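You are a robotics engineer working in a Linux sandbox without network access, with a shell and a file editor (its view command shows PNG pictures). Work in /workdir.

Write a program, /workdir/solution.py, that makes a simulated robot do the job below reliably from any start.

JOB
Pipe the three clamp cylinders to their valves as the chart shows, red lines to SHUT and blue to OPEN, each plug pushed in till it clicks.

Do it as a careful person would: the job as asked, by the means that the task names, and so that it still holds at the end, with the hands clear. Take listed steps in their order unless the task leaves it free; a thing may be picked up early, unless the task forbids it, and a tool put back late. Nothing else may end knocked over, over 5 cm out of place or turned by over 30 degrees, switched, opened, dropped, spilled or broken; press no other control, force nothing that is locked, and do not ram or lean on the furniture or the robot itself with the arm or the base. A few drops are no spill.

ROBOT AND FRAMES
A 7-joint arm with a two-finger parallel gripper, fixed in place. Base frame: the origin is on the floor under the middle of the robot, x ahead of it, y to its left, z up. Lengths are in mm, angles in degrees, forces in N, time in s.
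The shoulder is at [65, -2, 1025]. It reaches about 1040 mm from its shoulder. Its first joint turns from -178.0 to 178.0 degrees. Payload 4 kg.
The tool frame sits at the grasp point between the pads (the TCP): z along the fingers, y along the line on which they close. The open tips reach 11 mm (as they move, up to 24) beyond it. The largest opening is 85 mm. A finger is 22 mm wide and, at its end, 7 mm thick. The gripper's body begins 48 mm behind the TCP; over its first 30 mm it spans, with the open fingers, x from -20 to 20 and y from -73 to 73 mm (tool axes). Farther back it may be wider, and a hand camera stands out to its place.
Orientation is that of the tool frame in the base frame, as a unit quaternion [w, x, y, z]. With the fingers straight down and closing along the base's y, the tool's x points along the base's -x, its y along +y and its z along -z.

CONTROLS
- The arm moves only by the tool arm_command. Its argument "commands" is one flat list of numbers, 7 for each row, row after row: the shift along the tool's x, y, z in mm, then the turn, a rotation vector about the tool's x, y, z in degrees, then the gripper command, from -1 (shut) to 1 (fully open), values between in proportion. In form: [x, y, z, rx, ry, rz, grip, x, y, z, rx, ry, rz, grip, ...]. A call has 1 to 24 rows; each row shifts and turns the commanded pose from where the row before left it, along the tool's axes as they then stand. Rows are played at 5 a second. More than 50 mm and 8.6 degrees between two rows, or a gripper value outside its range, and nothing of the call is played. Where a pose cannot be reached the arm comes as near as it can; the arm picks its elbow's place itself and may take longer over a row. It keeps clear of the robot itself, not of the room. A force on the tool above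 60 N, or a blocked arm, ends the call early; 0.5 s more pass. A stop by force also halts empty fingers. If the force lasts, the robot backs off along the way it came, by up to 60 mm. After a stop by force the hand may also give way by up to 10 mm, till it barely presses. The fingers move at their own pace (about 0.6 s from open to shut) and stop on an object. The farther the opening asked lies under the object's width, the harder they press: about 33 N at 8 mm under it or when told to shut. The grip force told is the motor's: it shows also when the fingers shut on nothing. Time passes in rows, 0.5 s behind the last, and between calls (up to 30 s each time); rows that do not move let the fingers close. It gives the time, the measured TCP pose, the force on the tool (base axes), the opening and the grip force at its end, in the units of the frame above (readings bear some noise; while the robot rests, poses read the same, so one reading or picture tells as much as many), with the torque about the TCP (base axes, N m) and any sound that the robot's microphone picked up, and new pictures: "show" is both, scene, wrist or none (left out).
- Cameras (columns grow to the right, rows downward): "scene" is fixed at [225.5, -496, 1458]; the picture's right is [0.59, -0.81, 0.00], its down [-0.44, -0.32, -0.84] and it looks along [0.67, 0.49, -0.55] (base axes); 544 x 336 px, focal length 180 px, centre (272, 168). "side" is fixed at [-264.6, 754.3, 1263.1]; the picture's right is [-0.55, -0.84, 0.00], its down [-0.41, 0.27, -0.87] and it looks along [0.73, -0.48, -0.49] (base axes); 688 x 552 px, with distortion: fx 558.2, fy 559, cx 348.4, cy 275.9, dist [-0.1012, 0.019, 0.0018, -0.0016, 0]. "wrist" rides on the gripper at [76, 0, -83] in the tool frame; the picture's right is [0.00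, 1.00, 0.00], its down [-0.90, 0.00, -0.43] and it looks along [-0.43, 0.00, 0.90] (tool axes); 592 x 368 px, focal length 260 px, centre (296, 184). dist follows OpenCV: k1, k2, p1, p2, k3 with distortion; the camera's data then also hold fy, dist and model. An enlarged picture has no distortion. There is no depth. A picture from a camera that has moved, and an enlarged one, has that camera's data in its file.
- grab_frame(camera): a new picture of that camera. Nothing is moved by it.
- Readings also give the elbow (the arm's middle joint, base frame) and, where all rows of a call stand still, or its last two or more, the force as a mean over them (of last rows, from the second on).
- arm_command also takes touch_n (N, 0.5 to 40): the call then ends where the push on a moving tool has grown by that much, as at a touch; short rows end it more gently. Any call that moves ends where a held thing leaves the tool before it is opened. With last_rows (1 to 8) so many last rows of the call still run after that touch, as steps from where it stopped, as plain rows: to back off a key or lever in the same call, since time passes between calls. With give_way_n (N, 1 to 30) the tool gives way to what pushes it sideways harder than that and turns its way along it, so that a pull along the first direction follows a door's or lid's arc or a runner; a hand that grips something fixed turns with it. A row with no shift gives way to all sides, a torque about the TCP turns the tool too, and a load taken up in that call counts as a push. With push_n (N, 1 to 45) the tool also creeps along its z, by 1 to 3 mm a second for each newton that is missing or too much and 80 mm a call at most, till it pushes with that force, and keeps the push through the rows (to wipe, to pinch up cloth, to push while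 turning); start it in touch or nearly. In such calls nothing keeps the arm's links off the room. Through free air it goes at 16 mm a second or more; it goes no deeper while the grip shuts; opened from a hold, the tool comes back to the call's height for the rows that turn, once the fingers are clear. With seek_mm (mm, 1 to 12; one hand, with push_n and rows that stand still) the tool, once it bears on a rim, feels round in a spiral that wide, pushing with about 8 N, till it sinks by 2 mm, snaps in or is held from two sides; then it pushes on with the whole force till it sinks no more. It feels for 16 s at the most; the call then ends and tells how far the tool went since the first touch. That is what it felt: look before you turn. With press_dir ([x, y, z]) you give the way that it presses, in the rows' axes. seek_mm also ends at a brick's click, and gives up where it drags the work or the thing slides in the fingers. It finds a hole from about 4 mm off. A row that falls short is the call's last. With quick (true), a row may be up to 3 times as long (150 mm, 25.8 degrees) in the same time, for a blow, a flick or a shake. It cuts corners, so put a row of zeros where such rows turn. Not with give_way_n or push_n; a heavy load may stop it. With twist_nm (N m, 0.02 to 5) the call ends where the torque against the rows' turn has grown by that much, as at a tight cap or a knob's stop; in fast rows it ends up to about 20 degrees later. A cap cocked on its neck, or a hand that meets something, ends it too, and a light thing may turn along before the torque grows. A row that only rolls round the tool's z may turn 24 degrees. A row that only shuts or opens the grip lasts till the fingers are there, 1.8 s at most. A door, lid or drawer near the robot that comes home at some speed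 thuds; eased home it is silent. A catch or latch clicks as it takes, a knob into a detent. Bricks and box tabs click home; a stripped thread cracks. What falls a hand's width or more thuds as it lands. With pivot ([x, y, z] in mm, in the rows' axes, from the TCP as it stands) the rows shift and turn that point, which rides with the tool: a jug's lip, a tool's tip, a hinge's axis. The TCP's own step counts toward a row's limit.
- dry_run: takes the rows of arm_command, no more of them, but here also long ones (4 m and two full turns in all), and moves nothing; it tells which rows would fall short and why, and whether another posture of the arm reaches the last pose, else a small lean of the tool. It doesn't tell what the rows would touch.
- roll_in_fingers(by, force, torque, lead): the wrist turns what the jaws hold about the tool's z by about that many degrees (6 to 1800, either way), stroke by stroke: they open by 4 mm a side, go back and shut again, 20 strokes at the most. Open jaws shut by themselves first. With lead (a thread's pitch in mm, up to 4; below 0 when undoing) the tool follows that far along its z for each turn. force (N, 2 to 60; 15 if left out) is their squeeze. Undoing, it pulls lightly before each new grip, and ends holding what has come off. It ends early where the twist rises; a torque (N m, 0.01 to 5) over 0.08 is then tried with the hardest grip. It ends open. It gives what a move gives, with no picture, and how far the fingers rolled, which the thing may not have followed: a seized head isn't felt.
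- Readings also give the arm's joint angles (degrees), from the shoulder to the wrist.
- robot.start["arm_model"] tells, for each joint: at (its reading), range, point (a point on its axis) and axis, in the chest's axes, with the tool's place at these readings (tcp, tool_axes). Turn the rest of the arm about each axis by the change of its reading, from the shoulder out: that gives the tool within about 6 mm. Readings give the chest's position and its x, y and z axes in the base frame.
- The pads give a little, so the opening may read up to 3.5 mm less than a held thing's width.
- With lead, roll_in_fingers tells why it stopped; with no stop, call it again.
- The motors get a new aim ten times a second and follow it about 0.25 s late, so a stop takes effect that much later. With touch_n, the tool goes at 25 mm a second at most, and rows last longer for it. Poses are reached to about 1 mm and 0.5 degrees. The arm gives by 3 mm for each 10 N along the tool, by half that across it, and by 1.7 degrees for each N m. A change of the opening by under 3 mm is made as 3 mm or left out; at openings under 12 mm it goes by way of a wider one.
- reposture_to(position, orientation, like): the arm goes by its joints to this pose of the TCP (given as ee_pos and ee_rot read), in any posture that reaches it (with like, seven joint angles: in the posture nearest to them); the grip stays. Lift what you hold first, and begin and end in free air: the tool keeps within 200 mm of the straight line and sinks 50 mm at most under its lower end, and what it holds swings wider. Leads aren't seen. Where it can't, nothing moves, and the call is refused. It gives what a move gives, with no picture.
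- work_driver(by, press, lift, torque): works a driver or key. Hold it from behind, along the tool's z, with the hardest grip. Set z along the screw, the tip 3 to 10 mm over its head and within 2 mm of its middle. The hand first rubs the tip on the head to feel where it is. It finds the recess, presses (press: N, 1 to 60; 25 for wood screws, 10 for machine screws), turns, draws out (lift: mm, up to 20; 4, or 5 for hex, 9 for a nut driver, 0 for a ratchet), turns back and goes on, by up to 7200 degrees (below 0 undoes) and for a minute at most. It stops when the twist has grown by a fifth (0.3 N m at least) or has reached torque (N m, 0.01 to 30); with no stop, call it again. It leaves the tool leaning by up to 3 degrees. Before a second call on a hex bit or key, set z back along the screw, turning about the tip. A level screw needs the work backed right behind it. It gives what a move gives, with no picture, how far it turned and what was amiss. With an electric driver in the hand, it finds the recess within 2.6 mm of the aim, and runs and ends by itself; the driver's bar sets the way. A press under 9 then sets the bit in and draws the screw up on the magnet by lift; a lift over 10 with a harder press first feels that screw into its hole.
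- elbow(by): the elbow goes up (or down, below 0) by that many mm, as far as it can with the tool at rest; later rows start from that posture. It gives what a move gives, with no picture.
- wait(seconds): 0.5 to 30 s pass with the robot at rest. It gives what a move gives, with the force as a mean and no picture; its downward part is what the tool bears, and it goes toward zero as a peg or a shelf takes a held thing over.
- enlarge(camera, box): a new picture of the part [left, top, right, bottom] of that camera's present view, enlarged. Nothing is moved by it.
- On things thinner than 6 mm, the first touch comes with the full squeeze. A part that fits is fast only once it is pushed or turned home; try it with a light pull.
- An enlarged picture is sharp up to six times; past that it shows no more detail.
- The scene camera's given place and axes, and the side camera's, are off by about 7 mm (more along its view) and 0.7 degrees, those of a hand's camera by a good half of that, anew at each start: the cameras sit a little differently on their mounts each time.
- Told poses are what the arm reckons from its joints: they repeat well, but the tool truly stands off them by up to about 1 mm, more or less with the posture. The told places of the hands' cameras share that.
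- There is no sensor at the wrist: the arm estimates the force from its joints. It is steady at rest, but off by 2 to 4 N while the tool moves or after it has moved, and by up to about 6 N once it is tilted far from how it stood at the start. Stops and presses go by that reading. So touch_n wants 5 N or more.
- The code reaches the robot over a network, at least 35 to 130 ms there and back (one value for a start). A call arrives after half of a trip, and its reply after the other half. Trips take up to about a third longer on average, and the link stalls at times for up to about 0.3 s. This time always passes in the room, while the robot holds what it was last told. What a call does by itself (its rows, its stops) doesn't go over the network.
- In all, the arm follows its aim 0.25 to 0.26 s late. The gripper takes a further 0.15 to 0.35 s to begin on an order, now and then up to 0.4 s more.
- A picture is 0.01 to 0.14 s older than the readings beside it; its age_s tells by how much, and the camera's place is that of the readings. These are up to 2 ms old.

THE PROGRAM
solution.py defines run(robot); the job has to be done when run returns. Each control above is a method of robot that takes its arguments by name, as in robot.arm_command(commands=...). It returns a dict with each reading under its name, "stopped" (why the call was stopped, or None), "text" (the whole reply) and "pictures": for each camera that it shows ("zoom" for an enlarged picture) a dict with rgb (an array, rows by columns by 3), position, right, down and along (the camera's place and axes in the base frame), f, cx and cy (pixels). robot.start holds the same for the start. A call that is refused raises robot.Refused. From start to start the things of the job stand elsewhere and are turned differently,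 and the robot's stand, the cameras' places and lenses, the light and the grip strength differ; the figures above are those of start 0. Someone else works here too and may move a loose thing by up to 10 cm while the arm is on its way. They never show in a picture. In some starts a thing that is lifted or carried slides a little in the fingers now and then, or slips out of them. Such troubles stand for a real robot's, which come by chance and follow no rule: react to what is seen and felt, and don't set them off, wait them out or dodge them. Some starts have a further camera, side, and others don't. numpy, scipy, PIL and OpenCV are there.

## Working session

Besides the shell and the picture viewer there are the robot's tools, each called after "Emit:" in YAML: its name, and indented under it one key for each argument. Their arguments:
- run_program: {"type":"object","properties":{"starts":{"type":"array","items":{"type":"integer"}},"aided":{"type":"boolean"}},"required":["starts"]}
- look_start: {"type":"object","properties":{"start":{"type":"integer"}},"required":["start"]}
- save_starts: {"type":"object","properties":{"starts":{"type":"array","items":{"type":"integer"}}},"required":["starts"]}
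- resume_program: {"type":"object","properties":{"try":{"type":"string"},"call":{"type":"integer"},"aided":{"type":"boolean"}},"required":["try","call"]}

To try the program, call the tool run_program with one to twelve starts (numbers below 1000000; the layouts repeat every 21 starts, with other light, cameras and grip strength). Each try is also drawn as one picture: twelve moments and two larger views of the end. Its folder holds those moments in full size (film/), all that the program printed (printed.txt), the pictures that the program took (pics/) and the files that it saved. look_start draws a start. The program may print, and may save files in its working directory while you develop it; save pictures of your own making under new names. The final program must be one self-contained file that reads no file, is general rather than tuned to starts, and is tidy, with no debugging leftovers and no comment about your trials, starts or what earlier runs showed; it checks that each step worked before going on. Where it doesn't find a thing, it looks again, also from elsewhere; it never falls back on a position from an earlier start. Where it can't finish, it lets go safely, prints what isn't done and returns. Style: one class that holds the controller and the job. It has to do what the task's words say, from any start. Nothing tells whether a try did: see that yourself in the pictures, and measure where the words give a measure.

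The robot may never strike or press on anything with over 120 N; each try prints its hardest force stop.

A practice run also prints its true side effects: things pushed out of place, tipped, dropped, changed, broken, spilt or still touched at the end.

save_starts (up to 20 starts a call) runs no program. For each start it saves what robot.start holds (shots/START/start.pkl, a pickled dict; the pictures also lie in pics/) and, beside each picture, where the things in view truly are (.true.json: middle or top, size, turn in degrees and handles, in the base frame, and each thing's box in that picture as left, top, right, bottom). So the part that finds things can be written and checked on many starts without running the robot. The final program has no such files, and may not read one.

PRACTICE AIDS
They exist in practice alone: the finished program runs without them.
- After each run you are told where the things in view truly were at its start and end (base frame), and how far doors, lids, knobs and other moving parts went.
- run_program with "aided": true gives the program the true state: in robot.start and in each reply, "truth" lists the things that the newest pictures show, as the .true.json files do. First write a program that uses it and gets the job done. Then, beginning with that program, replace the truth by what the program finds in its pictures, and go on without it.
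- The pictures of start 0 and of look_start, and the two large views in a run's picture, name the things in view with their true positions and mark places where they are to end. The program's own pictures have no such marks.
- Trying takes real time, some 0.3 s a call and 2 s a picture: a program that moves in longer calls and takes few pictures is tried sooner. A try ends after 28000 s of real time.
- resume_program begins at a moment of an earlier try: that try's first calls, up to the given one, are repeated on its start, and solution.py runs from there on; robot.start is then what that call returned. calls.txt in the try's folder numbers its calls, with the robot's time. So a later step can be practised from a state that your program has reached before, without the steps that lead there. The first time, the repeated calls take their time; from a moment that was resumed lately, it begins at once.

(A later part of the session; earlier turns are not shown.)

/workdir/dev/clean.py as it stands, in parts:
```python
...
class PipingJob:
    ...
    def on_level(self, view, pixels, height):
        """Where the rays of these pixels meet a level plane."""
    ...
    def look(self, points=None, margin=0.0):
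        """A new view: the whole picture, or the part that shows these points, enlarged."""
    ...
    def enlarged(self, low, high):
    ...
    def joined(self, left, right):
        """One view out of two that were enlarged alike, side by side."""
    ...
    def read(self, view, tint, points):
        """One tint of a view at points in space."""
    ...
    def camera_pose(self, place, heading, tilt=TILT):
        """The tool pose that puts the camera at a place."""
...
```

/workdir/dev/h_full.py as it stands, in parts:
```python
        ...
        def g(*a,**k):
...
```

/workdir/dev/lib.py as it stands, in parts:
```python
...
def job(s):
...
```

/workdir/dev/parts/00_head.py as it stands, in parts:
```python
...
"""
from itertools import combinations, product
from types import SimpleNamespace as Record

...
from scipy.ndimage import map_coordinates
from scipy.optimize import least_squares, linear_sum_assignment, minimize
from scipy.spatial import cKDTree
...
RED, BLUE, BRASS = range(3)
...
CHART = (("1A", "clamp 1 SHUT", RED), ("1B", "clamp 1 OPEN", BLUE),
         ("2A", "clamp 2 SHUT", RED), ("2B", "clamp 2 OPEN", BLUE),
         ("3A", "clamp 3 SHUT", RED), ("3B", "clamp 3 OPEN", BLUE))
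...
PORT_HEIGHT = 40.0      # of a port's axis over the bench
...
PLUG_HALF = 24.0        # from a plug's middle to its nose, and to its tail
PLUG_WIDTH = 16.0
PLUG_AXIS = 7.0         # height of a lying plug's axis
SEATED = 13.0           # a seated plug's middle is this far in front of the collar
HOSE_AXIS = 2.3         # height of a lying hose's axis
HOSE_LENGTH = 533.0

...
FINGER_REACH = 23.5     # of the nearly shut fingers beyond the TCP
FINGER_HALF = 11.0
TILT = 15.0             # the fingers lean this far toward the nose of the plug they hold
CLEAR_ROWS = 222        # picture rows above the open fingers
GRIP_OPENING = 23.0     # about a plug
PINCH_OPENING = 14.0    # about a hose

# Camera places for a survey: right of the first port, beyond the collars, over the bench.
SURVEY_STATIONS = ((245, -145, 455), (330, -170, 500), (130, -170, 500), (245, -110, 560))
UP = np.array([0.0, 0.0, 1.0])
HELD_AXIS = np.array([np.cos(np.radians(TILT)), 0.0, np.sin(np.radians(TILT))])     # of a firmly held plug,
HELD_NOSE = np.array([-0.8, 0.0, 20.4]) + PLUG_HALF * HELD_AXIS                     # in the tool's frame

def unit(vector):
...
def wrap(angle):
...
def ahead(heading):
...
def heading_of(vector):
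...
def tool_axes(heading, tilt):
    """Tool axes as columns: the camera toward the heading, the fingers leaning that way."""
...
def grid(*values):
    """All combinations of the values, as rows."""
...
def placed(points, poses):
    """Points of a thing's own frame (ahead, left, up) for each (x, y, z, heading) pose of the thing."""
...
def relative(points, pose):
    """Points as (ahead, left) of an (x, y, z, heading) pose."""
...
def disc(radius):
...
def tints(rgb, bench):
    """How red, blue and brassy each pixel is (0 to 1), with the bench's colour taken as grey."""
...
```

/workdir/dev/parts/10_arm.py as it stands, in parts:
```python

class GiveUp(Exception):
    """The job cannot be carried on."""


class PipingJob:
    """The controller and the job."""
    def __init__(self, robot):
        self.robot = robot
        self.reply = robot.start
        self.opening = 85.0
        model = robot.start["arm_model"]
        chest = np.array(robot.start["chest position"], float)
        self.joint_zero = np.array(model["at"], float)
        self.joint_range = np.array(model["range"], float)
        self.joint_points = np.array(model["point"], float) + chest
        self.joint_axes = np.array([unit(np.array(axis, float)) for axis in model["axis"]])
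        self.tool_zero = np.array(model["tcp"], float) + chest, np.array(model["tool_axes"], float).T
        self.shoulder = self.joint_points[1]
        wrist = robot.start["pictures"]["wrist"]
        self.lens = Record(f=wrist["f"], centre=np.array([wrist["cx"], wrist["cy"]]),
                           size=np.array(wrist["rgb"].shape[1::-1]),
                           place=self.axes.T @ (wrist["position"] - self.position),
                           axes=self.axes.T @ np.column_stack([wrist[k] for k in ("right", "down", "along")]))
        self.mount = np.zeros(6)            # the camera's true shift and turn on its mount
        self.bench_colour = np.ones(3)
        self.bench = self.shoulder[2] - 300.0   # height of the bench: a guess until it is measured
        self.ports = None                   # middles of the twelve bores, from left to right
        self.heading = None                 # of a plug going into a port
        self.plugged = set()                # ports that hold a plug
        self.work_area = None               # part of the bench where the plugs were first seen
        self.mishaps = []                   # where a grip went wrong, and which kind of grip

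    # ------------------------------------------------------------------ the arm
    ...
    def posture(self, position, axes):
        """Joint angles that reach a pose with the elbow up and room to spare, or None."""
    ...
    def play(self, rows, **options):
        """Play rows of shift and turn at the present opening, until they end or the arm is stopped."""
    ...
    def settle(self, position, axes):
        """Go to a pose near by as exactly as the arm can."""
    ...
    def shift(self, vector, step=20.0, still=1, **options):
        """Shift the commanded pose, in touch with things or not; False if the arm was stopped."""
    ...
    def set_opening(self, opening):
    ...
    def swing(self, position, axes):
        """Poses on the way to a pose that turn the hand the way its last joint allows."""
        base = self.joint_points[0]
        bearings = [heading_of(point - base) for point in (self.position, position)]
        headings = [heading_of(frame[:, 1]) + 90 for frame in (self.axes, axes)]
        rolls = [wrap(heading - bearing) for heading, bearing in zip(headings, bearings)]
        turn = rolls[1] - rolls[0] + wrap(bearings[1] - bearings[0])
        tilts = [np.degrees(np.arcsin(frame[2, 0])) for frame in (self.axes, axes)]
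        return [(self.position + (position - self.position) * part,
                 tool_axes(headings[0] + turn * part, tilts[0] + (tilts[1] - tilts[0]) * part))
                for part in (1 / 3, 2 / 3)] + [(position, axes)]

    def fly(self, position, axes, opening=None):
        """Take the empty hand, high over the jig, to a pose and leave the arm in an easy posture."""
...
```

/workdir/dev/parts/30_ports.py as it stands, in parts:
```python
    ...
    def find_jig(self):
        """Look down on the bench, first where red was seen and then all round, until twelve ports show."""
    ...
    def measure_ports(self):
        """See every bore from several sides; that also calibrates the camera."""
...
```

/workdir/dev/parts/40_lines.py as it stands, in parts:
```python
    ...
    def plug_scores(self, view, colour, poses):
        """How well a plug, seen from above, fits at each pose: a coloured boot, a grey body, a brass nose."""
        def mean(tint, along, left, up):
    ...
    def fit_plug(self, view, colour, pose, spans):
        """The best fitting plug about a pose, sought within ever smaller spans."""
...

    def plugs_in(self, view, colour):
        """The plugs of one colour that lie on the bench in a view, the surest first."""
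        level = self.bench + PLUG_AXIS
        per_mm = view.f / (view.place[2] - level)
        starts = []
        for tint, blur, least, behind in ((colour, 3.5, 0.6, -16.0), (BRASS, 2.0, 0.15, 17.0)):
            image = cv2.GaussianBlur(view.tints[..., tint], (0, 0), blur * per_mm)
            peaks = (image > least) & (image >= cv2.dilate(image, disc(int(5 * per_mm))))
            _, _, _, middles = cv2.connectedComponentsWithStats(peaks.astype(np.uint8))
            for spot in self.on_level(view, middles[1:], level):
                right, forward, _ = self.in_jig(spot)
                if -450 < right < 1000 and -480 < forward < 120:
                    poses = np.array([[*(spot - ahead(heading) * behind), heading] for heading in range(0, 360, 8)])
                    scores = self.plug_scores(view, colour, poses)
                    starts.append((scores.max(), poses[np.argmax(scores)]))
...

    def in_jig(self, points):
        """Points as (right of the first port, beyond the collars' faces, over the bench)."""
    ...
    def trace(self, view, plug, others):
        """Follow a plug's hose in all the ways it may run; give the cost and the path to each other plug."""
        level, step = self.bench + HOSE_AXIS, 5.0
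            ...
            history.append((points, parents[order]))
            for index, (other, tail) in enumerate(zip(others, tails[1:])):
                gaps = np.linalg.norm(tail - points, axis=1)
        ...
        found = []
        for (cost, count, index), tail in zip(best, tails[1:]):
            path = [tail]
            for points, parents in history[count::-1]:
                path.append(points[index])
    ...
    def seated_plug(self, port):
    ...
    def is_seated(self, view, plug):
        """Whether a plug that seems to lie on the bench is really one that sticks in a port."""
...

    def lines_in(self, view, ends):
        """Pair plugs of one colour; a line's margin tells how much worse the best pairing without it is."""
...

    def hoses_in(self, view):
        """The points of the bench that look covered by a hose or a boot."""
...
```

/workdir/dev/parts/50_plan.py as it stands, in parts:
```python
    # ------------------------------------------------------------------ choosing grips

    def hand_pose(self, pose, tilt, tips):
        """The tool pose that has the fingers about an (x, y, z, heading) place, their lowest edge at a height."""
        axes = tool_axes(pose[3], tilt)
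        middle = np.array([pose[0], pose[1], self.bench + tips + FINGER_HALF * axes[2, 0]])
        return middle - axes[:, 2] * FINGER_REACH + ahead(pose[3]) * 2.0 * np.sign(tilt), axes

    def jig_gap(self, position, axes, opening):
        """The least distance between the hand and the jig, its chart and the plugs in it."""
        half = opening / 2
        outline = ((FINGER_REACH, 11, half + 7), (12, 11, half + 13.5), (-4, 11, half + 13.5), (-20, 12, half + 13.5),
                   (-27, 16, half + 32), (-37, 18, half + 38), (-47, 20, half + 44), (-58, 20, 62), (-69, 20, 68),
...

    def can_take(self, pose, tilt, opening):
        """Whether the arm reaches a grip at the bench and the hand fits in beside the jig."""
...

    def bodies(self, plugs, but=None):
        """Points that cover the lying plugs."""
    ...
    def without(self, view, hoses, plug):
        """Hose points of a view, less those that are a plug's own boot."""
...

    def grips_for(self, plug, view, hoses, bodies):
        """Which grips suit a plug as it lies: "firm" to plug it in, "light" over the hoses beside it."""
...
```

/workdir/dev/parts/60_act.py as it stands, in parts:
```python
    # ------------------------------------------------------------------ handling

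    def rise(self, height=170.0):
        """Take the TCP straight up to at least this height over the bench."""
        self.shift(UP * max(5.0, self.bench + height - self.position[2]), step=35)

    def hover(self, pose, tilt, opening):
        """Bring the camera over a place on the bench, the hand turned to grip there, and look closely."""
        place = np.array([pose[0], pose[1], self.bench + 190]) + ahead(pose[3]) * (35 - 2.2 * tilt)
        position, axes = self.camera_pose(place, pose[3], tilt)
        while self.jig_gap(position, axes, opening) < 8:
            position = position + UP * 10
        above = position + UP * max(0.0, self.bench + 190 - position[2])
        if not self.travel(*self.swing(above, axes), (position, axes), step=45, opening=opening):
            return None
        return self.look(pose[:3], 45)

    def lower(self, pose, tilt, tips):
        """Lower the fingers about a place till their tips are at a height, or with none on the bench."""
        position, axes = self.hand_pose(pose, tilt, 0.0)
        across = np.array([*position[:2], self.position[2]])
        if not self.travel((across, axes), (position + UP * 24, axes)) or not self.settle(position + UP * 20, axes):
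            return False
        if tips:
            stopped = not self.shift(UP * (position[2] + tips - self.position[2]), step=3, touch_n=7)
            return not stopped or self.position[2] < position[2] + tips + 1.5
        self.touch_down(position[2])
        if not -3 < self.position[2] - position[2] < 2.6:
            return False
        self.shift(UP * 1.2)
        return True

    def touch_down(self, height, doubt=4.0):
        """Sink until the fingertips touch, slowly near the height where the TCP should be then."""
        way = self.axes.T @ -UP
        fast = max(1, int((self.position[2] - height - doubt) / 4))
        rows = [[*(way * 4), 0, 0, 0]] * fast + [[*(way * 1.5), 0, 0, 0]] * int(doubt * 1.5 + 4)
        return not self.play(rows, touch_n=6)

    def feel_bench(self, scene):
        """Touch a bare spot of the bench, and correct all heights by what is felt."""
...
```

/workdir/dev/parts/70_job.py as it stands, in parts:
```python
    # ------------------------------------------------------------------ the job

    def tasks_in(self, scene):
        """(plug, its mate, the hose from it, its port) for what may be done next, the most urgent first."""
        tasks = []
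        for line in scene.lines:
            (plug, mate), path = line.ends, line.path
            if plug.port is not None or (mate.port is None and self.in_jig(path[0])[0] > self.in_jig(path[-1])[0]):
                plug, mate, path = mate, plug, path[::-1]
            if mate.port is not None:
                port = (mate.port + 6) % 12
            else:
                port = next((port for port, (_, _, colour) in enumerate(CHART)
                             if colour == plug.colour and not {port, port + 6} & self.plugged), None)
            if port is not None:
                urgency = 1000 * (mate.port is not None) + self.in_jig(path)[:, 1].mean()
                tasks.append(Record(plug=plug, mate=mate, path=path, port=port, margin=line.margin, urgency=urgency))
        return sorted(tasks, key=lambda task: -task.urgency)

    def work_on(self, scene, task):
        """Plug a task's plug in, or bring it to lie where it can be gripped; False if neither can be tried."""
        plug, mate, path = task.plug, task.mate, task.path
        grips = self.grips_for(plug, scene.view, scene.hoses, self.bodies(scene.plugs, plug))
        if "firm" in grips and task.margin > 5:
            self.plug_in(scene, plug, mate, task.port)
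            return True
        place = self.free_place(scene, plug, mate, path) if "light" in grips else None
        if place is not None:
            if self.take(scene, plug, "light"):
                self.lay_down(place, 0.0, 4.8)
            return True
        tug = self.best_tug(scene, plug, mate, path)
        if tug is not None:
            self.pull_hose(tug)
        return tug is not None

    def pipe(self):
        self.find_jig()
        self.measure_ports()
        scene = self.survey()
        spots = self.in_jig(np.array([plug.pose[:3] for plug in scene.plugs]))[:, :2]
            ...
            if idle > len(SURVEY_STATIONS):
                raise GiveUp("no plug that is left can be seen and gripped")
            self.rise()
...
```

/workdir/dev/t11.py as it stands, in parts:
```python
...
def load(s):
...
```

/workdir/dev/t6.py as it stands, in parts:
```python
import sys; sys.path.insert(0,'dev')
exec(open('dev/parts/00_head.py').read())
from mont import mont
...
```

```bash
cd /workdir && cp -r dev/parts dev/parts_v1 && python3 - <<'E'
import re
def sub(path, old, new, count=1):
    s=open(path).read(); assert old in s,(path,old); open(path,'w').write(s.replace(old,new,count))
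H='dev/parts/00_head.py'
sub(H,"from itertools import combinations, product\n","from collections import Counter\nfrom itertools import combinations\n")
sub(H,"import least_squares, linear_sum_assignment, minimize","import least_squares")
sub(H,"PLUG_WIDTH = 16.0\n","")
sub(H,"SEATED = 13.0           # a seated plug's middle is this far in front of the collar\n",
"SEATED = 13.0           # a seated plug's middle is this far in front of the collar\nBOOT = 9.7              # a plug's coloured boot begins this far behind its middle\n")
sub(H,"FINGER_HALF = 11.0\n","FINGER_HALF = 11.0\nFINGER_THICK = 7.0\n")
sub(H,"""GRIP_OPENING = 23.0     # about a plug
PINCH_OPENING = 14.0    # about a hose
""","""

def grip_of(opening, widths, tilt=0.0, lean=0.0, turn=0.0, tips=0.0, back=0.0):
    \"\"\"A way to grip: the opening before and the widths that prove it; how the hand tilts along the thing,
    leans away from the jig and is turned; how high its tips are and how far back from the thing's middle.\"\"\"
    return Record(opening=opening, widths=widths, tilt=tilt, lean=lean, turn=turn, tips=tips, back=back)


# Only the firm grip can plug in.  The others shift a line: by a plug, over hoses or beside the jig, or by its hose.
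FIRM = grip_of(23.0, (13.3, 17.0), tilt=TILT, back=2.2)
LOOSE_GRIPS = [grip_of(23.0, (11.0, 19.0), tips=4.8, turn=turn) for turn in (0, 180)] \\
    + [grip_of(21.0, (9.0, 19.0), lean=lean, turn=turn) for lean in (14, 21, 28) for turn in (0, 180)]
PINCHES = [grip_of(14.0, (1.0, 7.0), tilt=tilt, turn=turn) for tilt in (8, 20) for turn in (0, 180)]
""")
sub(H,"np.array([-0.8, 0.0, 20.4]) + PLUG_HALF * HELD_AXIS                     #","np.array([1.7, 0.0, 21.0]) + PLUG_HALF * HELD_AXIS                      #")
sub(H,'''class GiveUp(Exception):
    """The job cannot be carried on."""


''','''def spaced(path, count):
    """So many points, evenly spread along a path."""
    run = np.r_[0, np.cumsum(np.linalg.norm(np.diff(path, axis=0), axis=1))]
    return np.column_stack([np.interp(np.linspace(0, run[-1], count), run, values) for values in path.T])


def relax(chains, anchors, held, drag):
    """Springy chains on a rough plane, after their held nodes have been drawn toward anchors."""
    count = chains.shape[1]
    links = np.diff(chains, axis=1)
    lengths = np.linalg.norm(links, axis=2, keepdims=True)
    state = np.hstack([chains[:, 0], np.unwrap(np.arctan2(links[..., 1], links[..., 0]))])
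    bends = np.diff(np.eye(count + 1)[2:], axis=0)
    stiffness, before = 600.0 * bends.T @ bends, np.tri(count, count - 1, -1)
    nodes, jacobian = chains, np.zeros((len(chains), count, 2, count + 1))
    jacobian[..., :2] = np.eye(2)
    for least in np.geomspace(8, 0.3, 5):
        friction = drag / np.maximum(np.linalg.norm(nodes - chains, axis=2), least)
        forces = friction[..., None] * (chains - nodes) + 50.0 * held[:, None] * (anchors - nodes)
        jacobian[:, :, 0, 2:], jacobian[:, :, 1, 2:] = -before * links[:, None, :, 1], before * links[:, None, :, 0]
        flat = jacobian.reshape(len(chains), 2 * count, -1)
        weighted = np.repeat(friction + 50.0 * held, 2, axis=1)[..., None] * flat
        loads = forces.reshape(len(chains), 1, -1) @ flat - (state @ stiffness)[:, None]
        state = state + np.linalg.solve(stiffness + flat.transpose(0, 2, 1) @ weighted, loads.transpose(0, 2, 1))[..., 0]
        links = lengths * np.stack([np.cos(state[:, 2:]), np.sin(state[:, 2:])], -1)
        nodes = state[:, None, :2] + before @ links
    return nodes


''')
A='dev/parts/10_arm.py'
s=open(H).read()
sub(H if 'self.mishaps = []' in s else A,"""        self.mishaps = []                   # where a grip went wrong, and which kind of grip
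""","""        self.mishaps = []                   # (pose, grip) of grips that went wrong
        self.given_up = []                  # poses from which a plug had to be shifted
        self.labels = []                    # (plug, label): plugs of one line bear the same label
        self.regrips = Counter()            # how often the plug in a port was gripped again
""")
sub(A,"""        tilts = [np.degrees(np.arcsin(frame[2, 0])) for frame in (self.axes, axes)]
        return [(self.position + (position - self.position) * part,
                 tool_axes(headings[0] + turn * part, tilts[0] + (tilts[1] - tilts[0]) * part))
                for part in (1 / 3, 2 / 3)] + [(position, axes)]
""","""        spin, start = UP * np.radians(turn), Rotation.from_matrix(self.axes)
        rest = ((Rotation.from_rotvec(spin) * start).inv() * Rotation.from_matrix(axes)).as_rotvec()
        return [(self.position + (position - self.position) * part,
                 (Rotation.from_rotvec(spin * part) * start * Rotation.from_rotvec(rest * part)).as_matrix())
                for part in (1 / 3, 2 / 3, 1)]
""")
P='dev/parts/30_ports.py'
s=open(P).read().replace('raise GiveUp(','raise RuntimeError('); open(P,'w').write(s)
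L='dev/parts/40_lines.py'
s=open(L).read()
a=s.index('    def plugs_in('); b=s.index('    def in_jig(')
s=s[:a]+'''    def plugs_in(self, view):
        """The plugs that lie on the bench in a view, the surest first."""
        level = self.bench + PLUG_AXIS
        per_mm = view.f / (view.place[2] - level)
        fits = []
        for tint, blur, least, behind in ((RED, 3.5, 0.6, -16.0), (BLUE, 3.5, 0.6, -16.0), (BRASS, 2.0, 0.15, 17.0)):
            image = cv2.GaussianBlur(view.tints[..., tint], (0, 0), blur * per_mm)
            peaks = (image > least) & (image >= cv2.dilate(image, disc(int(5 * per_mm))))
            _, _, _, middles = cv2.connectedComponentsWithStats(peaks.astype(np.uint8))
            for spot in self.on_level(view, middles[1:], level):
                right, forward, _ = self.in_jig(spot)
                if not (-450 < right < 1000 and -480 < forward < 120):
                    continue
                poses = np.array([[*(spot - ahead(heading) * behind), heading] for heading in range(0, 360, 8)])
                for colour in (RED, BLUE) if tint == BRASS else (tint,):
                    scores = self.plug_scores(view, colour, poses)
                    if scores.max() > 0.4:
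                        fits.append(self.fit_plug(view, colour, poses[np.argmax(scores)], (3, 1.2)))
        plugs, parts = [], [[-16, 0, 0], [17, 0, 0]]
        for plug in sorted(fits, key=lambda fit: -fit.score):
            if plug.score > 0.8 and not self.is_seated(view, plug) and all(
                    np.all(np.linalg.norm(placed(parts, other.pose) - placed(parts, plug.pose), axis=1) > (10, 6))
                    for other in plugs):
                plugs.append(plug)
        return plugs

'''+s[b:]
s=s.replace('''give the cost and the path to each other plug."""''','''give the cost and the path to each other plug,
        and last to wherever it seems to end."""''')
s=s.replace('''            for index, (other, tail) in enumerate(zip(others, tails[1:])):''','''            if count == int(HOSE_LENGTH / step):
                free_end = costs[0], count, 0
            for index, (other, tail) in enumerate(zip(others, tails[1:])):''')
s=s.replace('''        for (cost, count, index), tail in zip(best, tails[1:]):
            path = [tail]
''','''        for (cost, count, index), path in zip([*best, free_end], [*([tail] for tail in tails[1:]), []]):
''')
a=s.index('    def lines_in('); b=s.index('    def hoses_in(')
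s=s[:a]+'''    def label_of(self, plug):
        """The label of the plug that was last seen in the same place, or None."""
        return next((label for known, label in self.labels if known.colour == plug.colour
                     and np.linalg.norm((known.pose - plug.pose)[:3]) < 15
                     and abs(wrap(known.pose[3] - plug.pose[3])) < 25), None)

    def lines_in(self, view, ends, single):
        """Pair the ends of one colour, leaving one single at a price.

        A line's margin tells how much worse the best pairing without it is.  A single end gets
        a hidden mate, where its hose seems to stop.
        """
        traces, labels = {}, [self.label_of(end) for end in ends]
        for i, end in enumerate(ends):
            rest = [k for k in range(len(ends)) if k != i]
            traces.update(zip([(i, k) for k in (*rest, i)], self.trace(view, end, [ends[k] for k in rest])))

        def price(a, b):
            memory = 0 if None in (labels[a], labels[b]) else -8 if labels[a] is labels[b] else 8
            return min(traces[a, b][0], traces[b, a][0]) + memory

        def pairings(rest):
            if not rest:
                yield 0.0, ()
                return
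            first, others = rest[0], rest[1:]
            for cost, pairs in pairings(others):
                yield cost + single, (*pairs, (first, first))
            for other in others:
                if ends[first].port is None or ends[other].port is None:
                    for cost, pairs in pairings([k for k in others if k != other]):
                        yield cost + price(first, other), (*pairs, (first, other))

        ranked = sorted(pairings(list(range(len(ends)))))
        lines = []
        for pair in ranked[0][1]:
            a, b = min(pair, pair[::-1], key=lambda way: traces[way][0])
            path = traces[a, b][1]
            if a == b:
                way = unit(path[-1] - path[-4])
                mate, margin = Record(colour=ends[a].colour, port=None, score=0.0,
                                      pose=np.array([*(path[-1] + way * PLUG_HALF), heading_of(way)])), 0.0
            else:
                mate, margin = ends[b], next(cost for cost, pairs in ranked if pair not in pairs) - ranked[0][0]
            label = object()
            ends[a].label, ends[b].label = (label, label) if margin > SURE else (labels[a], labels[b])
            lines.append(Record(ends=(ends[a], mate), path=path, margin=margin))
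        return lines

    def survey(self, station):
        """Look over the bench from above and find the lines that are not yet piped, or None."""
        right, forward, height = SURVEY_STATIONS[station % len(SURVEY_STATIONS)]
        place = self.ports[0] + ahead(self.heading - 90) * right + ahead(self.heading) * forward \\
            + UP * (height - PORT_HEIGHT)
        if not self.fly(*self.camera_pose(place, self.heading), opening=85.0):
            return None
        width, rows = self.lens.size[0], CLEAR_ROWS
        tile = rows * width / self.lens.size[1]
        return self.scene_in(self.joined(self.enlarged(np.array([0, 0]), np.array([tile, rows])),
                                         self.enlarged(np.array([width - tile, 0]), np.array([width, rows]))))

    def scene_in(self, view):
        """The loose plugs, the lines, the hoses and the ports that have lost their plugs."""
        scene, plugs, ends = Record(view=view, plugs=[], lines=[], hoses=self.hoses_in(view)), self.plugs_in(view), []
        seated = [self.seated_plug(port) for port in sorted(self.plugged)]
        scene.emptied = [plug.port for plug in seated if self.read(
            view, plug.colour, placed(grid([-19, -16, -13], [-2, 0, 2], [3]), plug.pose)).mean() < 0.4]
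        for colour in (RED, BLUE):
            filled = [plug for plug in seated if plug.colour == colour]
            halves = [plug for plug in filled if (plug.port + 6) % 12 not in self.plugged]
            if len(filled) < 6:
                loose = [plug for plug in plugs if plug.colour == colour][:7 - len(filled)]
                scene.plugs += loose
                scene.lines += self.lines_in(view, halves + loose, 25.0 if len(filled) - len(halves) < 4 else 90.0)
                ends += halves + loose
        self.labels = [(end, end.label) for end in ends]
        return scene

'''+s[b:]
open(L,'w').write(s)
sub(H,"# Camera places for a survey","SURE = 10.0             # the least margin by which two plugs count as ends of one line\n\n# Camera places for a survey")
E
python3 - <<'E'
s=open('/workdir/dev/parts/50_plan.py').read()
a=s.index('    def jig_gap('); b=s.index('    def can_take(')
c=s.index('    def bodies('); d=s.index('    def grips_for(')
new='''
    # ------------------------------------------------------------------ choosing grips

    def hand_pose(self, grip, pose):
        """The tool pose of a grip on something that lies at an (x, y, z, heading) pose."""
        lean = Rotation.from_rotvec(ahead(self.heading - 90) * np.radians(grip.lean)).as_matrix()
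        axes = lean @ tool_axes(pose[3] + grip.turn, grip.tilt)
        height = self.bench + grip.tips + np.abs(axes[2, :2]) @ [FINGER_HALF, grip.opening / 2 + FINGER_THICK]
        middle = pose[:3] - ahead(pose[3]) * grip.back + axes[:, 2] * (height - pose[2]) / axes[2, 2]
        return middle - axes[:, 2] * FINGER_REACH, axes

'''+s[a:b]+'''    def can_take(self, grip, pose, spare=3.0):
        """Whether the hand fits in beside the jig for a grip, the arm reaches it and it has not failed there."""
        position, axes = self.hand_pose(grip, pose)
        failures = sum(kind is grip and np.linalg.norm((place - pose)[:2]) < 12 for place, kind in self.mishaps)
        return failures < (2 if grip is FIRM else 1) and self.jig_gap(position, axes, grip.opening) > spare \\
            and self.posture(position, axes) is not None and self.posture(position + UP * 60, axes) is not None

'''+s[c:d]+'''    def suits(self, grip, plug, view, hoses, bodies):
        """Whether a plug, among these hoses and other plugs, can be taken with a grip."""
        def beside(points, extra):
            along, aside = relative(points, plug.pose).T
            return aside[(np.abs(along + grip.back) < 14) & (np.abs(aside) < grip.opening / 2 + 8 + extra)]

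        def covered(along, up):
            spots = placed(grid(along, [0], [up]), plug.pose)
            return np.maximum(self.read(view, RED, spots), self.read(view, BLUE, spots)).max() > 0.5

        if plug.score == 0 or len(beside(bodies, 1)) or covered(np.arange(-6, 11), 7.5) \\
                or (grip is FIRM and covered(np.arange(11, 25), 4.5)):
            return False
        closing = self.hand_pose(grip, plug.pose)[1][:, 1]
        slope = closing[2] * (closing @ ahead(plug.pose[3] + 90))
        sides = np.sign(beside(self.without(view, hoses, plug), 0))
        tips = grip.tips + (grip.opening + FINGER_THICK) * np.maximum(sides * slope, 0)
        return np.sum(tips < 2 * HOSE_AXIS) < 4 and self.can_take(grip, plug.pose)

    def hold_on(self, scene, plug, grips):
        """A hold on a plug with the first of these grips that suits it, or None."""
        bodies = self.bodies(scene.plugs, plug)
        return next((Record(grip=grip, pose=plug.pose, plug=plug, colour=plug.colour) for grip in grips
                     if self.suits(grip, plug, scene.view, scene.hoses, bodies)), None)

    def holds_along(self, scene, task, chain, clutter):
        """The holds by which a line can be shifted, each with its link in the line's chain and a price."""
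        for end, link, price in ((task.plug, 0, 0.0), (task.mate, len(chain) - 2, 6.0)):
            hold = self.hold_on(scene, end, LOOSE_GRIPS) if end.port is None else None
            if hold is not None:
                yield hold, link, price
        crowd, found = np.vstack([clutter, self.bodies(scene.plugs)]), 0
        for link in range(2, len(chain) - (3 if task.mate.port is None else 7)):
            index = int((link - 0.5) / (len(chain) - 3) * (len(task.path) - 1))
            pose = np.array([*task.path[index], heading_of(task.path[index - 2] - task.path[index + 2])])
            along, aside = np.abs(relative(crowd, pose)).T
            own_along, own_aside = np.abs(relative(task.path, pose)).T
            if np.any((along < 15) & (aside < 17)) or np.any((own_along < 13) & (own_aside > 3.5) & (own_aside < 18)):
                continue
            grip = next((grip for grip in PINCHES if self.can_take(grip, pose)), None)
            if grip is not None and found < 4:
                found += 1
                yield Record(grip=grip, pose=pose, plug=None, colour=task.plug.colour), link, 2.0 + 0.7 * link

    def outcomes(self, chain, link, pose, moves, plugged):
        """Where a line's chain comes to rest after one link, held at a pose, has made each of the moves."""
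        fixed, held = np.zeros((2, len(chain)))
        drag = np.r_[3.0, 3.0, np.ones(len(chain) - 4), 3.0, 3.0]
        if plugged:
            fixed[-2:], drag[-5:] = 1, 0.1
        held[link:link + 2] = 1
        lifted = np.where(np.abs(np.arange(len(chain)) - link - 0.5) < 2, 0.2, 1) * drag
        gripped = relative(np.column_stack([chain[link:link + 2], [0, 0]]), pose)
        chains = np.tile(chain, (len(moves), 1, 1))
        anchors = chains.copy()
        for part in np.linspace(0.2, 1, 5):
            anchors[:, link:link + 2] = placed(np.column_stack([gripped, [0, 0]]), pose + moves * part)[..., :2]
            chains = relax(chains, anchors, held + fixed, lifted)
        for _ in range(2):
            chains = relax(chains, anchors, fixed, drag)
        return chains

    def best_move(self, scene, task, least_room):
        """The least upsetting shift of a line after which a plug should lie free for a firm grip, or None."""
        plug, mate, plugged = task.plug, task.mate, task.mate.port is not None
        hoses = self.without(scene.view, scene.hoses, plug)
        clutter = np.vstack([hoses[cKDTree(task.path[:, :2]).query(hoses[:, :2])[0] > 5.5],
                             self.bodies(scene.plugs, plug), *(line.path for line in scene.lines if line is not task.line)])
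        crowd = cKDTree(clutter[:, :2])
        chain = np.vstack([placed([[10, 0, 0]], plug.pose), spaced(task.path, 21), placed([[10, 0, 0]], mate.pose)])[:, :2]
        failed = cKDTree([pose[:2] for pose in (*self.given_up, plug.pose)])
        options = []
        for hold, link, price in self.holds_along(scene, task, chain, clutter):
            moves = np.array([[*(ahead(way + length) * length), turn] for way in range(0, 360, 15)
                              for length in (25, 40, 58, 80, 110, 150) for turn in (0, -20, 20)])
            if plugged:
                hose = HOSE_LENGTH * (1 - max(link - 0.5, -1) / 20)
                moves = moves[np.linalg.norm((hold.pose + moves)[:, :2] - chain[-2], axis=1) < hose - 30]
                if not len(moves):
                    continue
            chains = self.outcomes(chain, link, hold.pose, moves, plugged)
            ways = chains[:, 0] - chains[:, 1]
            rests = np.column_stack([chains[:, 1] + ways * PLUG_HALF / np.linalg.norm(ways, axis=1, keepdims=True),
                                     np.full(len(moves), self.bench + PLUG_AXIS), np.degrees(np.arctan2(*ways.T[::-1]))])
            gaps = crowd.query(placed(grid([-24, -13, -2, 9, 22], [0], [0]), rests)[..., :2])[0] + [12, 0, 0, 0, 8]
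            room = np.minimum(gaps.min(1), np.linalg.norm(chains[:, 4:] - rests[:, None, :2], axis=2).min(1) - 8)
            travel = np.linalg.norm(chains - chain, axis=2)
            worth = np.minimum(room, 31) - price - 0.04 * travel[:, 0] - 0.12 * travel.mean(1) \\
                - 0.03 * np.abs(moves[:, 3]) - 4 * (self.bending(chains) - self.bending(chain)) \\
                - 10 * (failed.query(rests[:, :2])[0] < 22)
            options += [Record(worth=worth[k], hold=hold, step=moves[k], rest=rests[k]) for k in
                        np.flatnonzero((room > least_room) & (self.straying(chains) < self.straying(chain) + 8))]
        return next((move for move in sorted(options, key=lambda move: -move.worth)
                     if self.can_take(FIRM, move.rest, 10.0) and self.can_take(move.hold.grip, move.hold.pose + move.step)),
                    None)

    @staticmethod
    def bending(chains):
        """The sum of the squares of a chain's bends, in radians."""
        links = np.diff(chains, axis=-2)
        return np.sum(np.diff(np.unwrap(np.arctan2(links[..., 1], links[..., 0]))) ** 2, axis=-1)

    def straying(self, chains):
        """How far a chain reaches into the jig, or out of the part of the bench that is known to be there."""
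        spots = (chains - self.ports[0, :2]) @ np.column_stack([ahead(self.heading - 90), ahead(self.heading)])[:2]
        width = self.in_jig(self.ports[11])[0]
        inside = np.minimum(spots[..., 1] + 5, width / 2 + 45 - np.abs(spots[..., 0] - width / 2))
        outside = np.maximum(self.work_area[0] - spots, spots - self.work_area[1]).max(-1)
        return np.maximum(np.maximum(inside, outside), 0).max(-1)
'''
open('/workdir/dev/parts/50_plan.py','w').write(new)

open('/workdir/dev/parts/60_act.py','w').write('''
    # ------------------------------------------------------------------ handling

    def rise(self, height=170.0):
        """Take the TCP straight up to at least this height over the bench."""
        self.shift(UP * max(5.0, self.bench + height - self.position[2]), step=35)

    def hover(self, pose, grip, spot=(32.0, 0.0, 95.0)):
        """Come from above, turned for a grip, till a pose lies at a spot of the tool's frame."""
        axes = tool_axes(pose[3] + grip.turn, grip.tilt)
        position = pose[:3] - axes @ spot
        while self.jig_gap(position, axes, grip.opening) < 8:
            position = position + UP * 10
        above = position + UP * max(0.0, self.bench + 190 - position[2])
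        return self.travel(*self.swing(above, axes), (position, axes), step=45, opening=grip.opening)

    def touch_down(self, height, doubt=4.0):
        """Sink until the fingertips touch, slowly near the height where the TCP should be then."""
        way = self.axes.T @ -UP
        fast = max(1, int((self.position[2] - height - doubt) / 4))
        rows = [[*(way * 4), 0, 0, 0]] * fast + [[*(way * 1.5), 0, 0, 0]] * int(doubt * 1.5 + 4)
        return not self.play(rows, touch_n=6)

    def feel_bench(self, scene):
        """Touch two bare spots of the bench, and correct all heights by what is felt."""
        spots = self.ports[0] + grid(np.arange(100, 420, 10), np.arange(-200, -70, 5), [-PORT_HEIGHT]) \\
            @ np.array([ahead(self.heading - 90), ahead(self.heading), UP])
        room = cKDTree(np.vstack([scene.hoses, self.bodies(scene.plugs)])[:, :2]).query(spots[:, :2])[0]
        probe, errors = grip_of(0.0, None, tilt=TILT, back=-10.0), []
        for index in np.argsort(-room)[::15][:8]:
            pose = np.array([*spots[index], self.heading])
            if not self.hover(pose, probe) \\
                    or np.any(np.linalg.norm(relative(self.hoses_in(self.look(pose[:3], 45)), pose), axis=1) < 14):
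                continue
            position, axes = self.hand_pose(probe, pose)
            if self.travel((position + UP * 40, axes), (position + UP * 15, axes)) and self.touch_down(position[2], 9):
                errors.append(self.position[2] - position[2])
            self.rise()
            if len(errors) > 1 and np.diff(sorted(errors))[0] < 1.5:
                error = np.mean(sorted(errors)[:2])
                self.bench += error
                self.ports[:, 2] += error
                self.mount[:3] += (axes @ self.lens.axes).T @ UP * error
                return
        raise RuntimeError("the bench's height could not be felt")

    def close_look(self, scene, hold):
        """The exact pose of a hold, if a look from near by shows it still there and free, else None."""
        view = self.look(hold.pose[:3], 45)
        hoses = self.hoses_in(view)
        if hold.plug is not None:
            seen = self.fit_plug(view, hold.colour, hold.pose, (6, 3, 1.2, 0.5))
            free = seen.score > 0.9 and self.suits(hold.grip, seen, view, hoses, self.bodies(scene.plugs, hold.plug))
            return seen.pose if free else None
        along, aside = relative(hoses, hold.pose).T
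        aside = aside[(np.abs(along) < 13) & (np.abs(aside) < 20)]
        middle = np.median(aside) if len(aside) > 30 else np.inf
        if abs(middle) > 6 or np.sum((np.abs(aside - middle) > 6.5) & (np.abs(aside - middle) < 15)) > 7:
            return None
        return hold.pose + [*(ahead(hold.pose[3] + 90) * middle), 0]

    def lower(self, grip, pose):
        """Lower the open fingers about a pose; tell whether they came all the way down."""
        position, axes = self.hand_pose(grip, pose)
        across = np.array([*position[:2], self.position[2]])
        if not self.travel((across, axes), (position + UP * 24, axes)) or not self.settle(position + UP * 20, axes):
            return False
        if grip.tips:
            self.shift(UP * (position[2] - self.position[2]), step=3, touch_n=7)
            return self.position[2] < position[2] + 1.5
        self.touch_down(position[2])
        if not -4 < self.position[2] - position[2] < 2.6:
            return False
        self.shift(UP * 1.0)
        return True

    def take(self, scene, hold):
        """Close the fingers on a hold; give its pose, or None with the fingers open again."""
        pose = self.close_look(scene, hold) if self.hover(hold.pose, hold.grip) else None
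        if pose is not None and self.lower(hold.grip, pose):
            if hold.grip.widths[0] < self.set_opening(0.0) < hold.grip.widths[1]:
                return pose
            self.set_opening(hold.grip.opening)
        self.mishaps.append((hold.pose, hold.grip))
        return None

    def lay_down(self, grip, pose):
        """Carry what is held, just over the other lines, to a pose on the bench and let it go."""
        position, axes = self.hand_pose(grip, pose)
        self.shift(UP * max(2.0, position[2] + 20 - self.position[2]))
        self.travel(*self.swing(np.array([*position[:2], self.position[2]]), axes), (position + UP * 13, axes), step=20)
        self.shift(UP * (position[2] + (0.5 if grip.tips else 2.5) - self.position[2]), step=3, touch_n=7)
        self.set_opening(grip.opening)

    def shift_line(self, scene, task, move):
        """Shift a line so that a task's plug comes to lie free."""
        pose = self.take(scene, move.hold)
        if pose is not None:
            self.given_up.append(task.plug.pose)
            self.lay_down(move.hold.grip, pose + move.step)
            self.labels.append((Record(colour=task.plug.colour, pose=move.rest), self.label_of(task.plug)))

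    def nose_in_hand(self):
        """The tip of the held plug's nose in the tool's frame, taking the plug to be level."""
        tip = self.position + self.axes @ HELD_NOSE
        forward, left = self.axes @ HELD_AXIS, -self.axes[:, 1]
        view = self.look(tip - forward * 16, 24)
        alongs, asides = np.arange(-22, 12, 0.1), np.arange(-7, 7.01, 0.25)
        brass = self.read(view, BRASS, tip + alongs[:, None, None] * forward + asides[:, None] * left) > 0.4
        runs = np.flatnonzero(np.diff(np.r_[False, brass.sum(1) > 10, False])).reshape(-1, 2)
        for first, last in runs:
            if 40 < last - first < 200:
                aside = np.mean(np.broadcast_to(asides, brass.shape)[first:last][brass[first:last]])
                return HELD_NOSE + HELD_AXIS * alongs[last - 1] - [0, aside / 2, 0]
        return HELD_NOSE

    def carry(self, port, mate):
        """Lift the held plug and bring it before a port, so that its hose bows away from the jig."""
        forward, axes = ahead(self.heading), tool_axes(self.heading, TILT)
        goal = self.ports[port] - forward * 22 - axes @ HELD_NOSE
        start = self.position
        toward = unit((mate.pose[:3] - start) * [1, 1, 0])
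        lifted = start + UP * 65 + toward * 15
        clear = lifted - forward * max(0.0, self.in_jig(lifted)[1] + 120)
        before = goal - forward * 45 + UP * 32
        turning = self.swing(clear + (before - clear) * 0.35, axes)
        return self.travel((start + UP * 25, self.axes), (lifted, self.axes), *turning, (before, axes),
                           (goal - forward * 12 + UP * 6, axes), (goal, axes), step=25)

    def holding(self):
        return self.opening == 0 and self.reply["grip_width"] > 9

    def enter(self, port, nose):
        """Put the held plug's nose into a port, feeling about for the bore; tell whether it is in."""
        forward, left, axes = ahead(self.heading), ahead(self.heading + 90), tool_axes(self.heading, TILT)
        for aside, up in ((0, 0), (0, 2.2), (0, -2.2), (2.2, 0), (-2.2, 0), (0, 4.2), (0, -4.2)):
            mouth = self.ports[port] + left * aside + UP * up - axes @ nose
            if not self.settle(mouth - forward * 4, axes) or not self.holding():
                return False
            self.shift(forward * 24, step=2, still=0, touch_n=11)
            depth = (self.position - mouth) @ forward
            if depth > 5:
                return self.holding()
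            self.shift(-forward * (depth + 5))
        return False

    def push_home(self, force):
        """Push the gripped plug home, try it with a light pull, push again and let go; tell whether it held."""
        forward = ahead(self.heading)
        self.shift(forward * (12 + force / 2), step=2, still=0, touch_n=force)
        pushed = self.position
        self.shift(-forward * 4, step=2)
        held = (pushed - self.position) @ forward < 1.2
        self.shift(forward * (10 + force / 2), step=2, still=0, touch_n=force)
        self.set_opening(FIRM.opening)
        self.shift(-self.axes[:, 2] * 50)
        return held

    def standing_out(self, port):
        """How much farther than a seated plug the one in a port stands out, or None if none is seen there."""
        plug = self.seated_plug(port)
        view = self.look(plug.pose[:3], 35)
        alongs = np.arange(-32, -3, 0.1)
        boot = self.read(view, plug.colour, placed(grid(alongs, [-3.5, 0, 3.5], [5.8]), plug.pose)).reshape(-1, 3)
        runs = np.flatnonzero(np.diff(np.r_[False, boot.mean(1) > 0.6, False])).reshape(-1, 2)
        return next((-BOOT - alongs[last - 1] for first, last in runs[::-1] if last - first > 50), None)

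    def secure(self, port, trusted):
        """From over a port, see that its plug is home; else grip it again and push, ever harder."""
        axes = tool_axes(self.heading, TILT)
        for force in (25, 30, 34, None):
            out = self.standing_out(port)
            if trusted and out is not None and out < (1.3 if force in (25, 30) else 2.0):
                return
            if force is None:
                break
            self.regrips[port] += 1
            position = self.seated_plug(port).pose[:3] - ahead(self.heading) * (out or 0.0) - axes @ [3.0, 0.0, 18.5]
            if not (self.settle(position - axes[:, 2] * 22, axes)
                    and self.shift(position - self.position, step=4, touch_n=10) and self.set_opening(0.0) > 9):
                self.set_opening(FIRM.opening)
                self.travel((position - axes[:, 2] * 50, axes))
                if self.standing_out(port) is None or self.regrips[port] > 2:
                    self.plugged.discard(port)
                    return
                continue
            trusted = self.push_home(force)
        self.unlatched.add(port)

    def inspect(self, port, trusted):
        """Go over a port and make sure of its plug."""
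        self.unlatched.discard(port)
        if self.hover(self.seated_plug(port).pose, FIRM, (2.0, 0.0, 71.0)):
            self.secure(port, trusted)
        self.rise()

    def plug_in(self, scene, task, hold):
        """Take a plug to its port and push it home; if it won't go in, lay it down again."""
        pose = self.take(scene, hold)
        if pose is None:
            return
        if self.carry(task.port, task.mate) and self.holding() and self.enter(task.port, self.nose_in_hand()):
            self.plugged.add(task.port)
            self.labels.append((self.seated_plug(task.port), self.label_of(task.plug)))
            self.secure(task.port, self.push_home(20))
            return
        self.travel((self.position - ahead(self.heading) * 40 + UP * 30, self.axes))
        if self.holding():
            self.mishaps.append((pose, FIRM))
            self.lay_down(FIRM, pose)
''')

open('/workdir/dev/parts/70_job.py','w').write('''
    # ------------------------------------------------------------------ the job

    def port_for(self, scene, plug, mate):
        """The port for a loose line's first plug that drags its mate least and covers the fewest plugs, with a price."""
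        side = 6 * (self.in_jig(plug.pose[:3])[0] > self.in_jig(mate.pose[:3])[0])
        others = np.array([other.pose[:3] for other in scene.plugs if other is not plug and other is not mate])
        angles, choices = np.linspace(0, np.pi, 60)[:, None], []
        for pair, (_, _, colour) in enumerate(CHART):
            if colour == plug.colour and not {pair, pair + 6} & self.plugged:
                half = (self.ports[pair + 6] - self.ports[pair]) / 2
                depth = np.sqrt(2 * (HOSE_LENGTH / np.pi) ** 2 - half @ half)
                loop = self.ports[pair] + half * (1 - np.cos(angles)) - ahead(self.heading) * (30 + depth * np.sin(angles))
                gaps = cKDTree(loop[:, :2]).query(others.reshape(-1, 3)[:, :2])[0]
                drag = np.linalg.norm(self.ports[pair + side] - mate.pose[:3]) - HOSE_LENGTH
                choices.append((np.maximum(50 - gaps, 0).sum() + 0.3 * max(drag, 0) + 2 * pair, pair + side))
        return min(choices, default=(0.0, None))

    def tasks_in(self, scene):
        """What may be done next: first finish a line, then begin an easy one, the nearer the jig the sooner."""
        firm = {id(plug): self.hold_on(scene, plug, [FIRM]) for plug in scene.plugs}
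        begun = {CHART[port % 6][2] for port in self.plugged if (port + 6) % 12 not in self.plugged}
        tasks = []
        for line in scene.lines:
            for (plug, mate), path in ((line.ends, line.path), (line.ends[::-1], line.path[::-1])):
                if plug.port is not None or (mate.port is None and line.margin == 0 and plug.score < 1.2):
                    continue
                if mate.port is not None:
                    price, port = -1000.0, (mate.port + 6) % 12
                else:
                    price, port = self.port_for(scene, plug, mate)
                    price += 20 * (firm.get(id(mate)) is None) + 500 * (plug.colour in begun) + 300 * (line.margin == 0)
                hold = firm.get(id(plug)) if line.margin > SURE or plug.colour not in begun else None
                if port is not None:
                    tasks.append(Record(line=line, plug=plug, mate=mate, path=path, port=port, hold=hold,
                                        price=price + 60 * (hold is None) - self.in_jig(path)[:, 1].mean()))
        return sorted(tasks, key=lambda task: task.price)

    def work_on(self, scene):
        """Plug one plug in, or bring one to lie where it can be gripped; False if nothing can be tried."""
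        tasks = self.tasks_in(scene)
        for least_room in (22.0, 0.0):
            for task in tasks:
                if task.hold is not None:
                    self.plug_in(scene, task, task.hold)
                    return True
                move = self.best_move(scene, task, least_room)
                if move is not None:
                    self.shift_line(scene, task, move)
                    return True
        return False

    def prepare(self):
        """Find and measure the jig, the bench and the part of it on which the lines lie."""
        self.find_jig()
        self.measure_ports()
        for station in range(len(SURVEY_STATIONS)):
            scene = self.survey(station)
            ends = [end for line in scene.lines if line.margin > SURE for end in line.ends] if scene else []
            if len(ends) >= 6:
                spots = self.in_jig(np.vstack([self.ports, *(end.pose[:3] for end in ends)]))[:, :2]
                self.work_area = spots.min(0) - [5, 0], spots.max(0) + [60, 50]
                self.feel_bench(scene)
                return
        raise RuntimeError("the lines were not found")

    def pipe(self):
        """Work until all twelve plugs are in and a last round has shown each of them to be home."""
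        idle = 0
        for _ in range(70):
            scene = self.survey(idle)
            lost = [port for port in scene.emptied if self.regrips[port] < 3] if scene else []
            for port in lost:
                self.inspect(port, trusted=False)
            if lost:
                continue
            if len(self.plugged) == 12:
                for port in range(12):
                    self.inspect(port, trusted=True)
                if len(self.plugged) == 12:
                    return
            elif scene is not None and self.work_on(scene):
                idle = 0
                self.rise()
            else:
                idle += 1
                self.mishaps = self.mishaps[:-1] if idle < len(SURVEY_STATIONS) else []
                if idle > 2 * len(SURVEY_STATIONS):
                    raise RuntimeError("no plug that is left can be seen and gripped")
        raise RuntimeError("too many tries failed")

    def withdraw(self):
        """Put down whatever is still held and take the hand well clear."""
        if self.holding():
            self.shift(UP * (self.bench + FINGER_REACH + 6 - self.position[2]), step=5, touch_n=7)
            self.set_opening(FIRM.opening)
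        self.rise(300.0)

    def run(self):
        try:
            self.prepare()
            self.pipe()
        except (RuntimeError, self.robot.Refused) as reason:
            print(f"Stopped: {reason}.")
        finally:
            self.withdraw()
        for port, (valve, clamp, _) in enumerate(CHART):
            if not {port, port + 6} <= self.plugged - self.unlatched:
                print(f"Not done: {valve} to {clamp}.")


def run(robot):
    PipingJob(robot).run()
''')
import glob
for f in glob.glob('/workdir/dev/parts/[01]0*.py'):
    s=open(f).read()
    if 'self.plugged = set()' in s:
        s=s.replace("        self.work_area = None ","        self.unlatched = set()              # those of them whose plug would not go home\n        self.work_area = None ",1); open(f,'w').write(s)
E
cat > dev/t17.py <<'E'
exec(open('dev/lib.py').read())
def restore(d,n):
    s=pickle.load(open(f'{d}/sv{n:02d}.pkl','rb')); st=pickle.load(open(f"{d}/{s['state']}",'rb'))
    j=job(int(d.split('start')[1])%21); st.pop('mishaps'); vars(j).update(st); v=Record(**s['view']); v.tints=tints(v.rgb,j.bench_colour); return j,v
def J(j,p): return np.r_[j.in_jig(p[:3])[:2],wrap(p[3]-j.heading)].round().astype(int)
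def dry(j,v,draw=False):
    t=time.time(); sc=j.scene_in(v); t1=time.time()-t; out=[]
    if j.work_area is None or j.work_area[1][1]<0:
        spots=j.in_jig(np.vstack([j.ports,*(e.pose[:3] for e in sc.plugs)]))[:,:2]; j.work_area=spots.min(0)-[5,0],spots.max(0)+[60,50]
    j.plug_in=lambda s,k,h: out.append(f'PLUG {J(j,k.plug.pose)}->{k.port}')
    def sh(s,k,m): g=m.hold.grip; out.append(f'MOVE {J(j,k.plug.pose)} by {"plug" if m.hold.plug is k.plug else "mate" if m.hold.plug else "hose"+str(J(j,m.hold.pose))} l{g.lean:.0f} t{g.turn:.0f} rest {J(j,m.rest)} w{m.worth:.0f}')
    j.shift_line=sh; j.work_on(sc)
    return f'{len(sc.plugs)} {sc.emptied} m{min([l.margin for l in sc.lines],default=0):.0f} {out} {t1:.1f} {time.time()-t-t1:.1f}',sc
if __name__=='__main__':
    for d,ns in (('runs/014_start0',(1,2,4,5,10,12,13,16)),('runs/015_start5',(1,3,5,14)),('runs/015_start1',(1,2,9)),('runs/015_start15',(1,)),('runs/015_start9',(1,))):
        for n in ns: print(d[-7:],n,dry(*restore(d,n))[0])
E
python3 dev/t17.py
```

```text
Traceback (most recent call last):
  File "<stdin>", line 28, in <module>
  File "<stdin>", line 3, in sub
AssertionError: ('dev/parts/00_head.py', 'class GiveUp(Exception):\n    """The job cannot be carried on."""\n\n\n')
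Traceback (most recent call last):
  File "/workdir/dev/t17.py", line 16, in <module>
    for n in ns: print(d[-7:],n,dry(*restore(d,n))[0])
                                ~~~^^^^^^^^^^^^^^^
  File "/workdir/dev/t17.py", line 7, in dry
    t=time.time(); sc=j.scene_in(v); t1=time.time()-t; out=[]
                      ^^^^^^^^^^
AttributeError: 'PipingJob' object has no attribute 'scene_in'
```

```bash
d=$(ls -dt /tmp/bash_jobs.*/* | sed -n 2p); ls $d; grep -n "GiveUp" /workdir/dev/parts/*.py; head -c 300 /workdir/dev/parts/10_arm.py
```

```text
dev
pics
runs
shots
solution.py
start0
/workdir/dev/parts/10_arm.py:2:class GiveUp(Exception):
/workdir/dev/parts/30_ports.py:80:        raise GiveUp("the twelve ports were not found")
/workdir/dev/parts/30_ports.py:144:        raise GiveUp("the ports could not be measured")

class GiveUp(Exception):
    """The job cannot be carried on."""


class PipingJob:
    """The controller and the job."""

    def __init__(self, robot):
        self.robot = robot
        self.reply = robot.start
        self.opening = 85.0
        model = robot.start["arm_model"]
        chest = 
```

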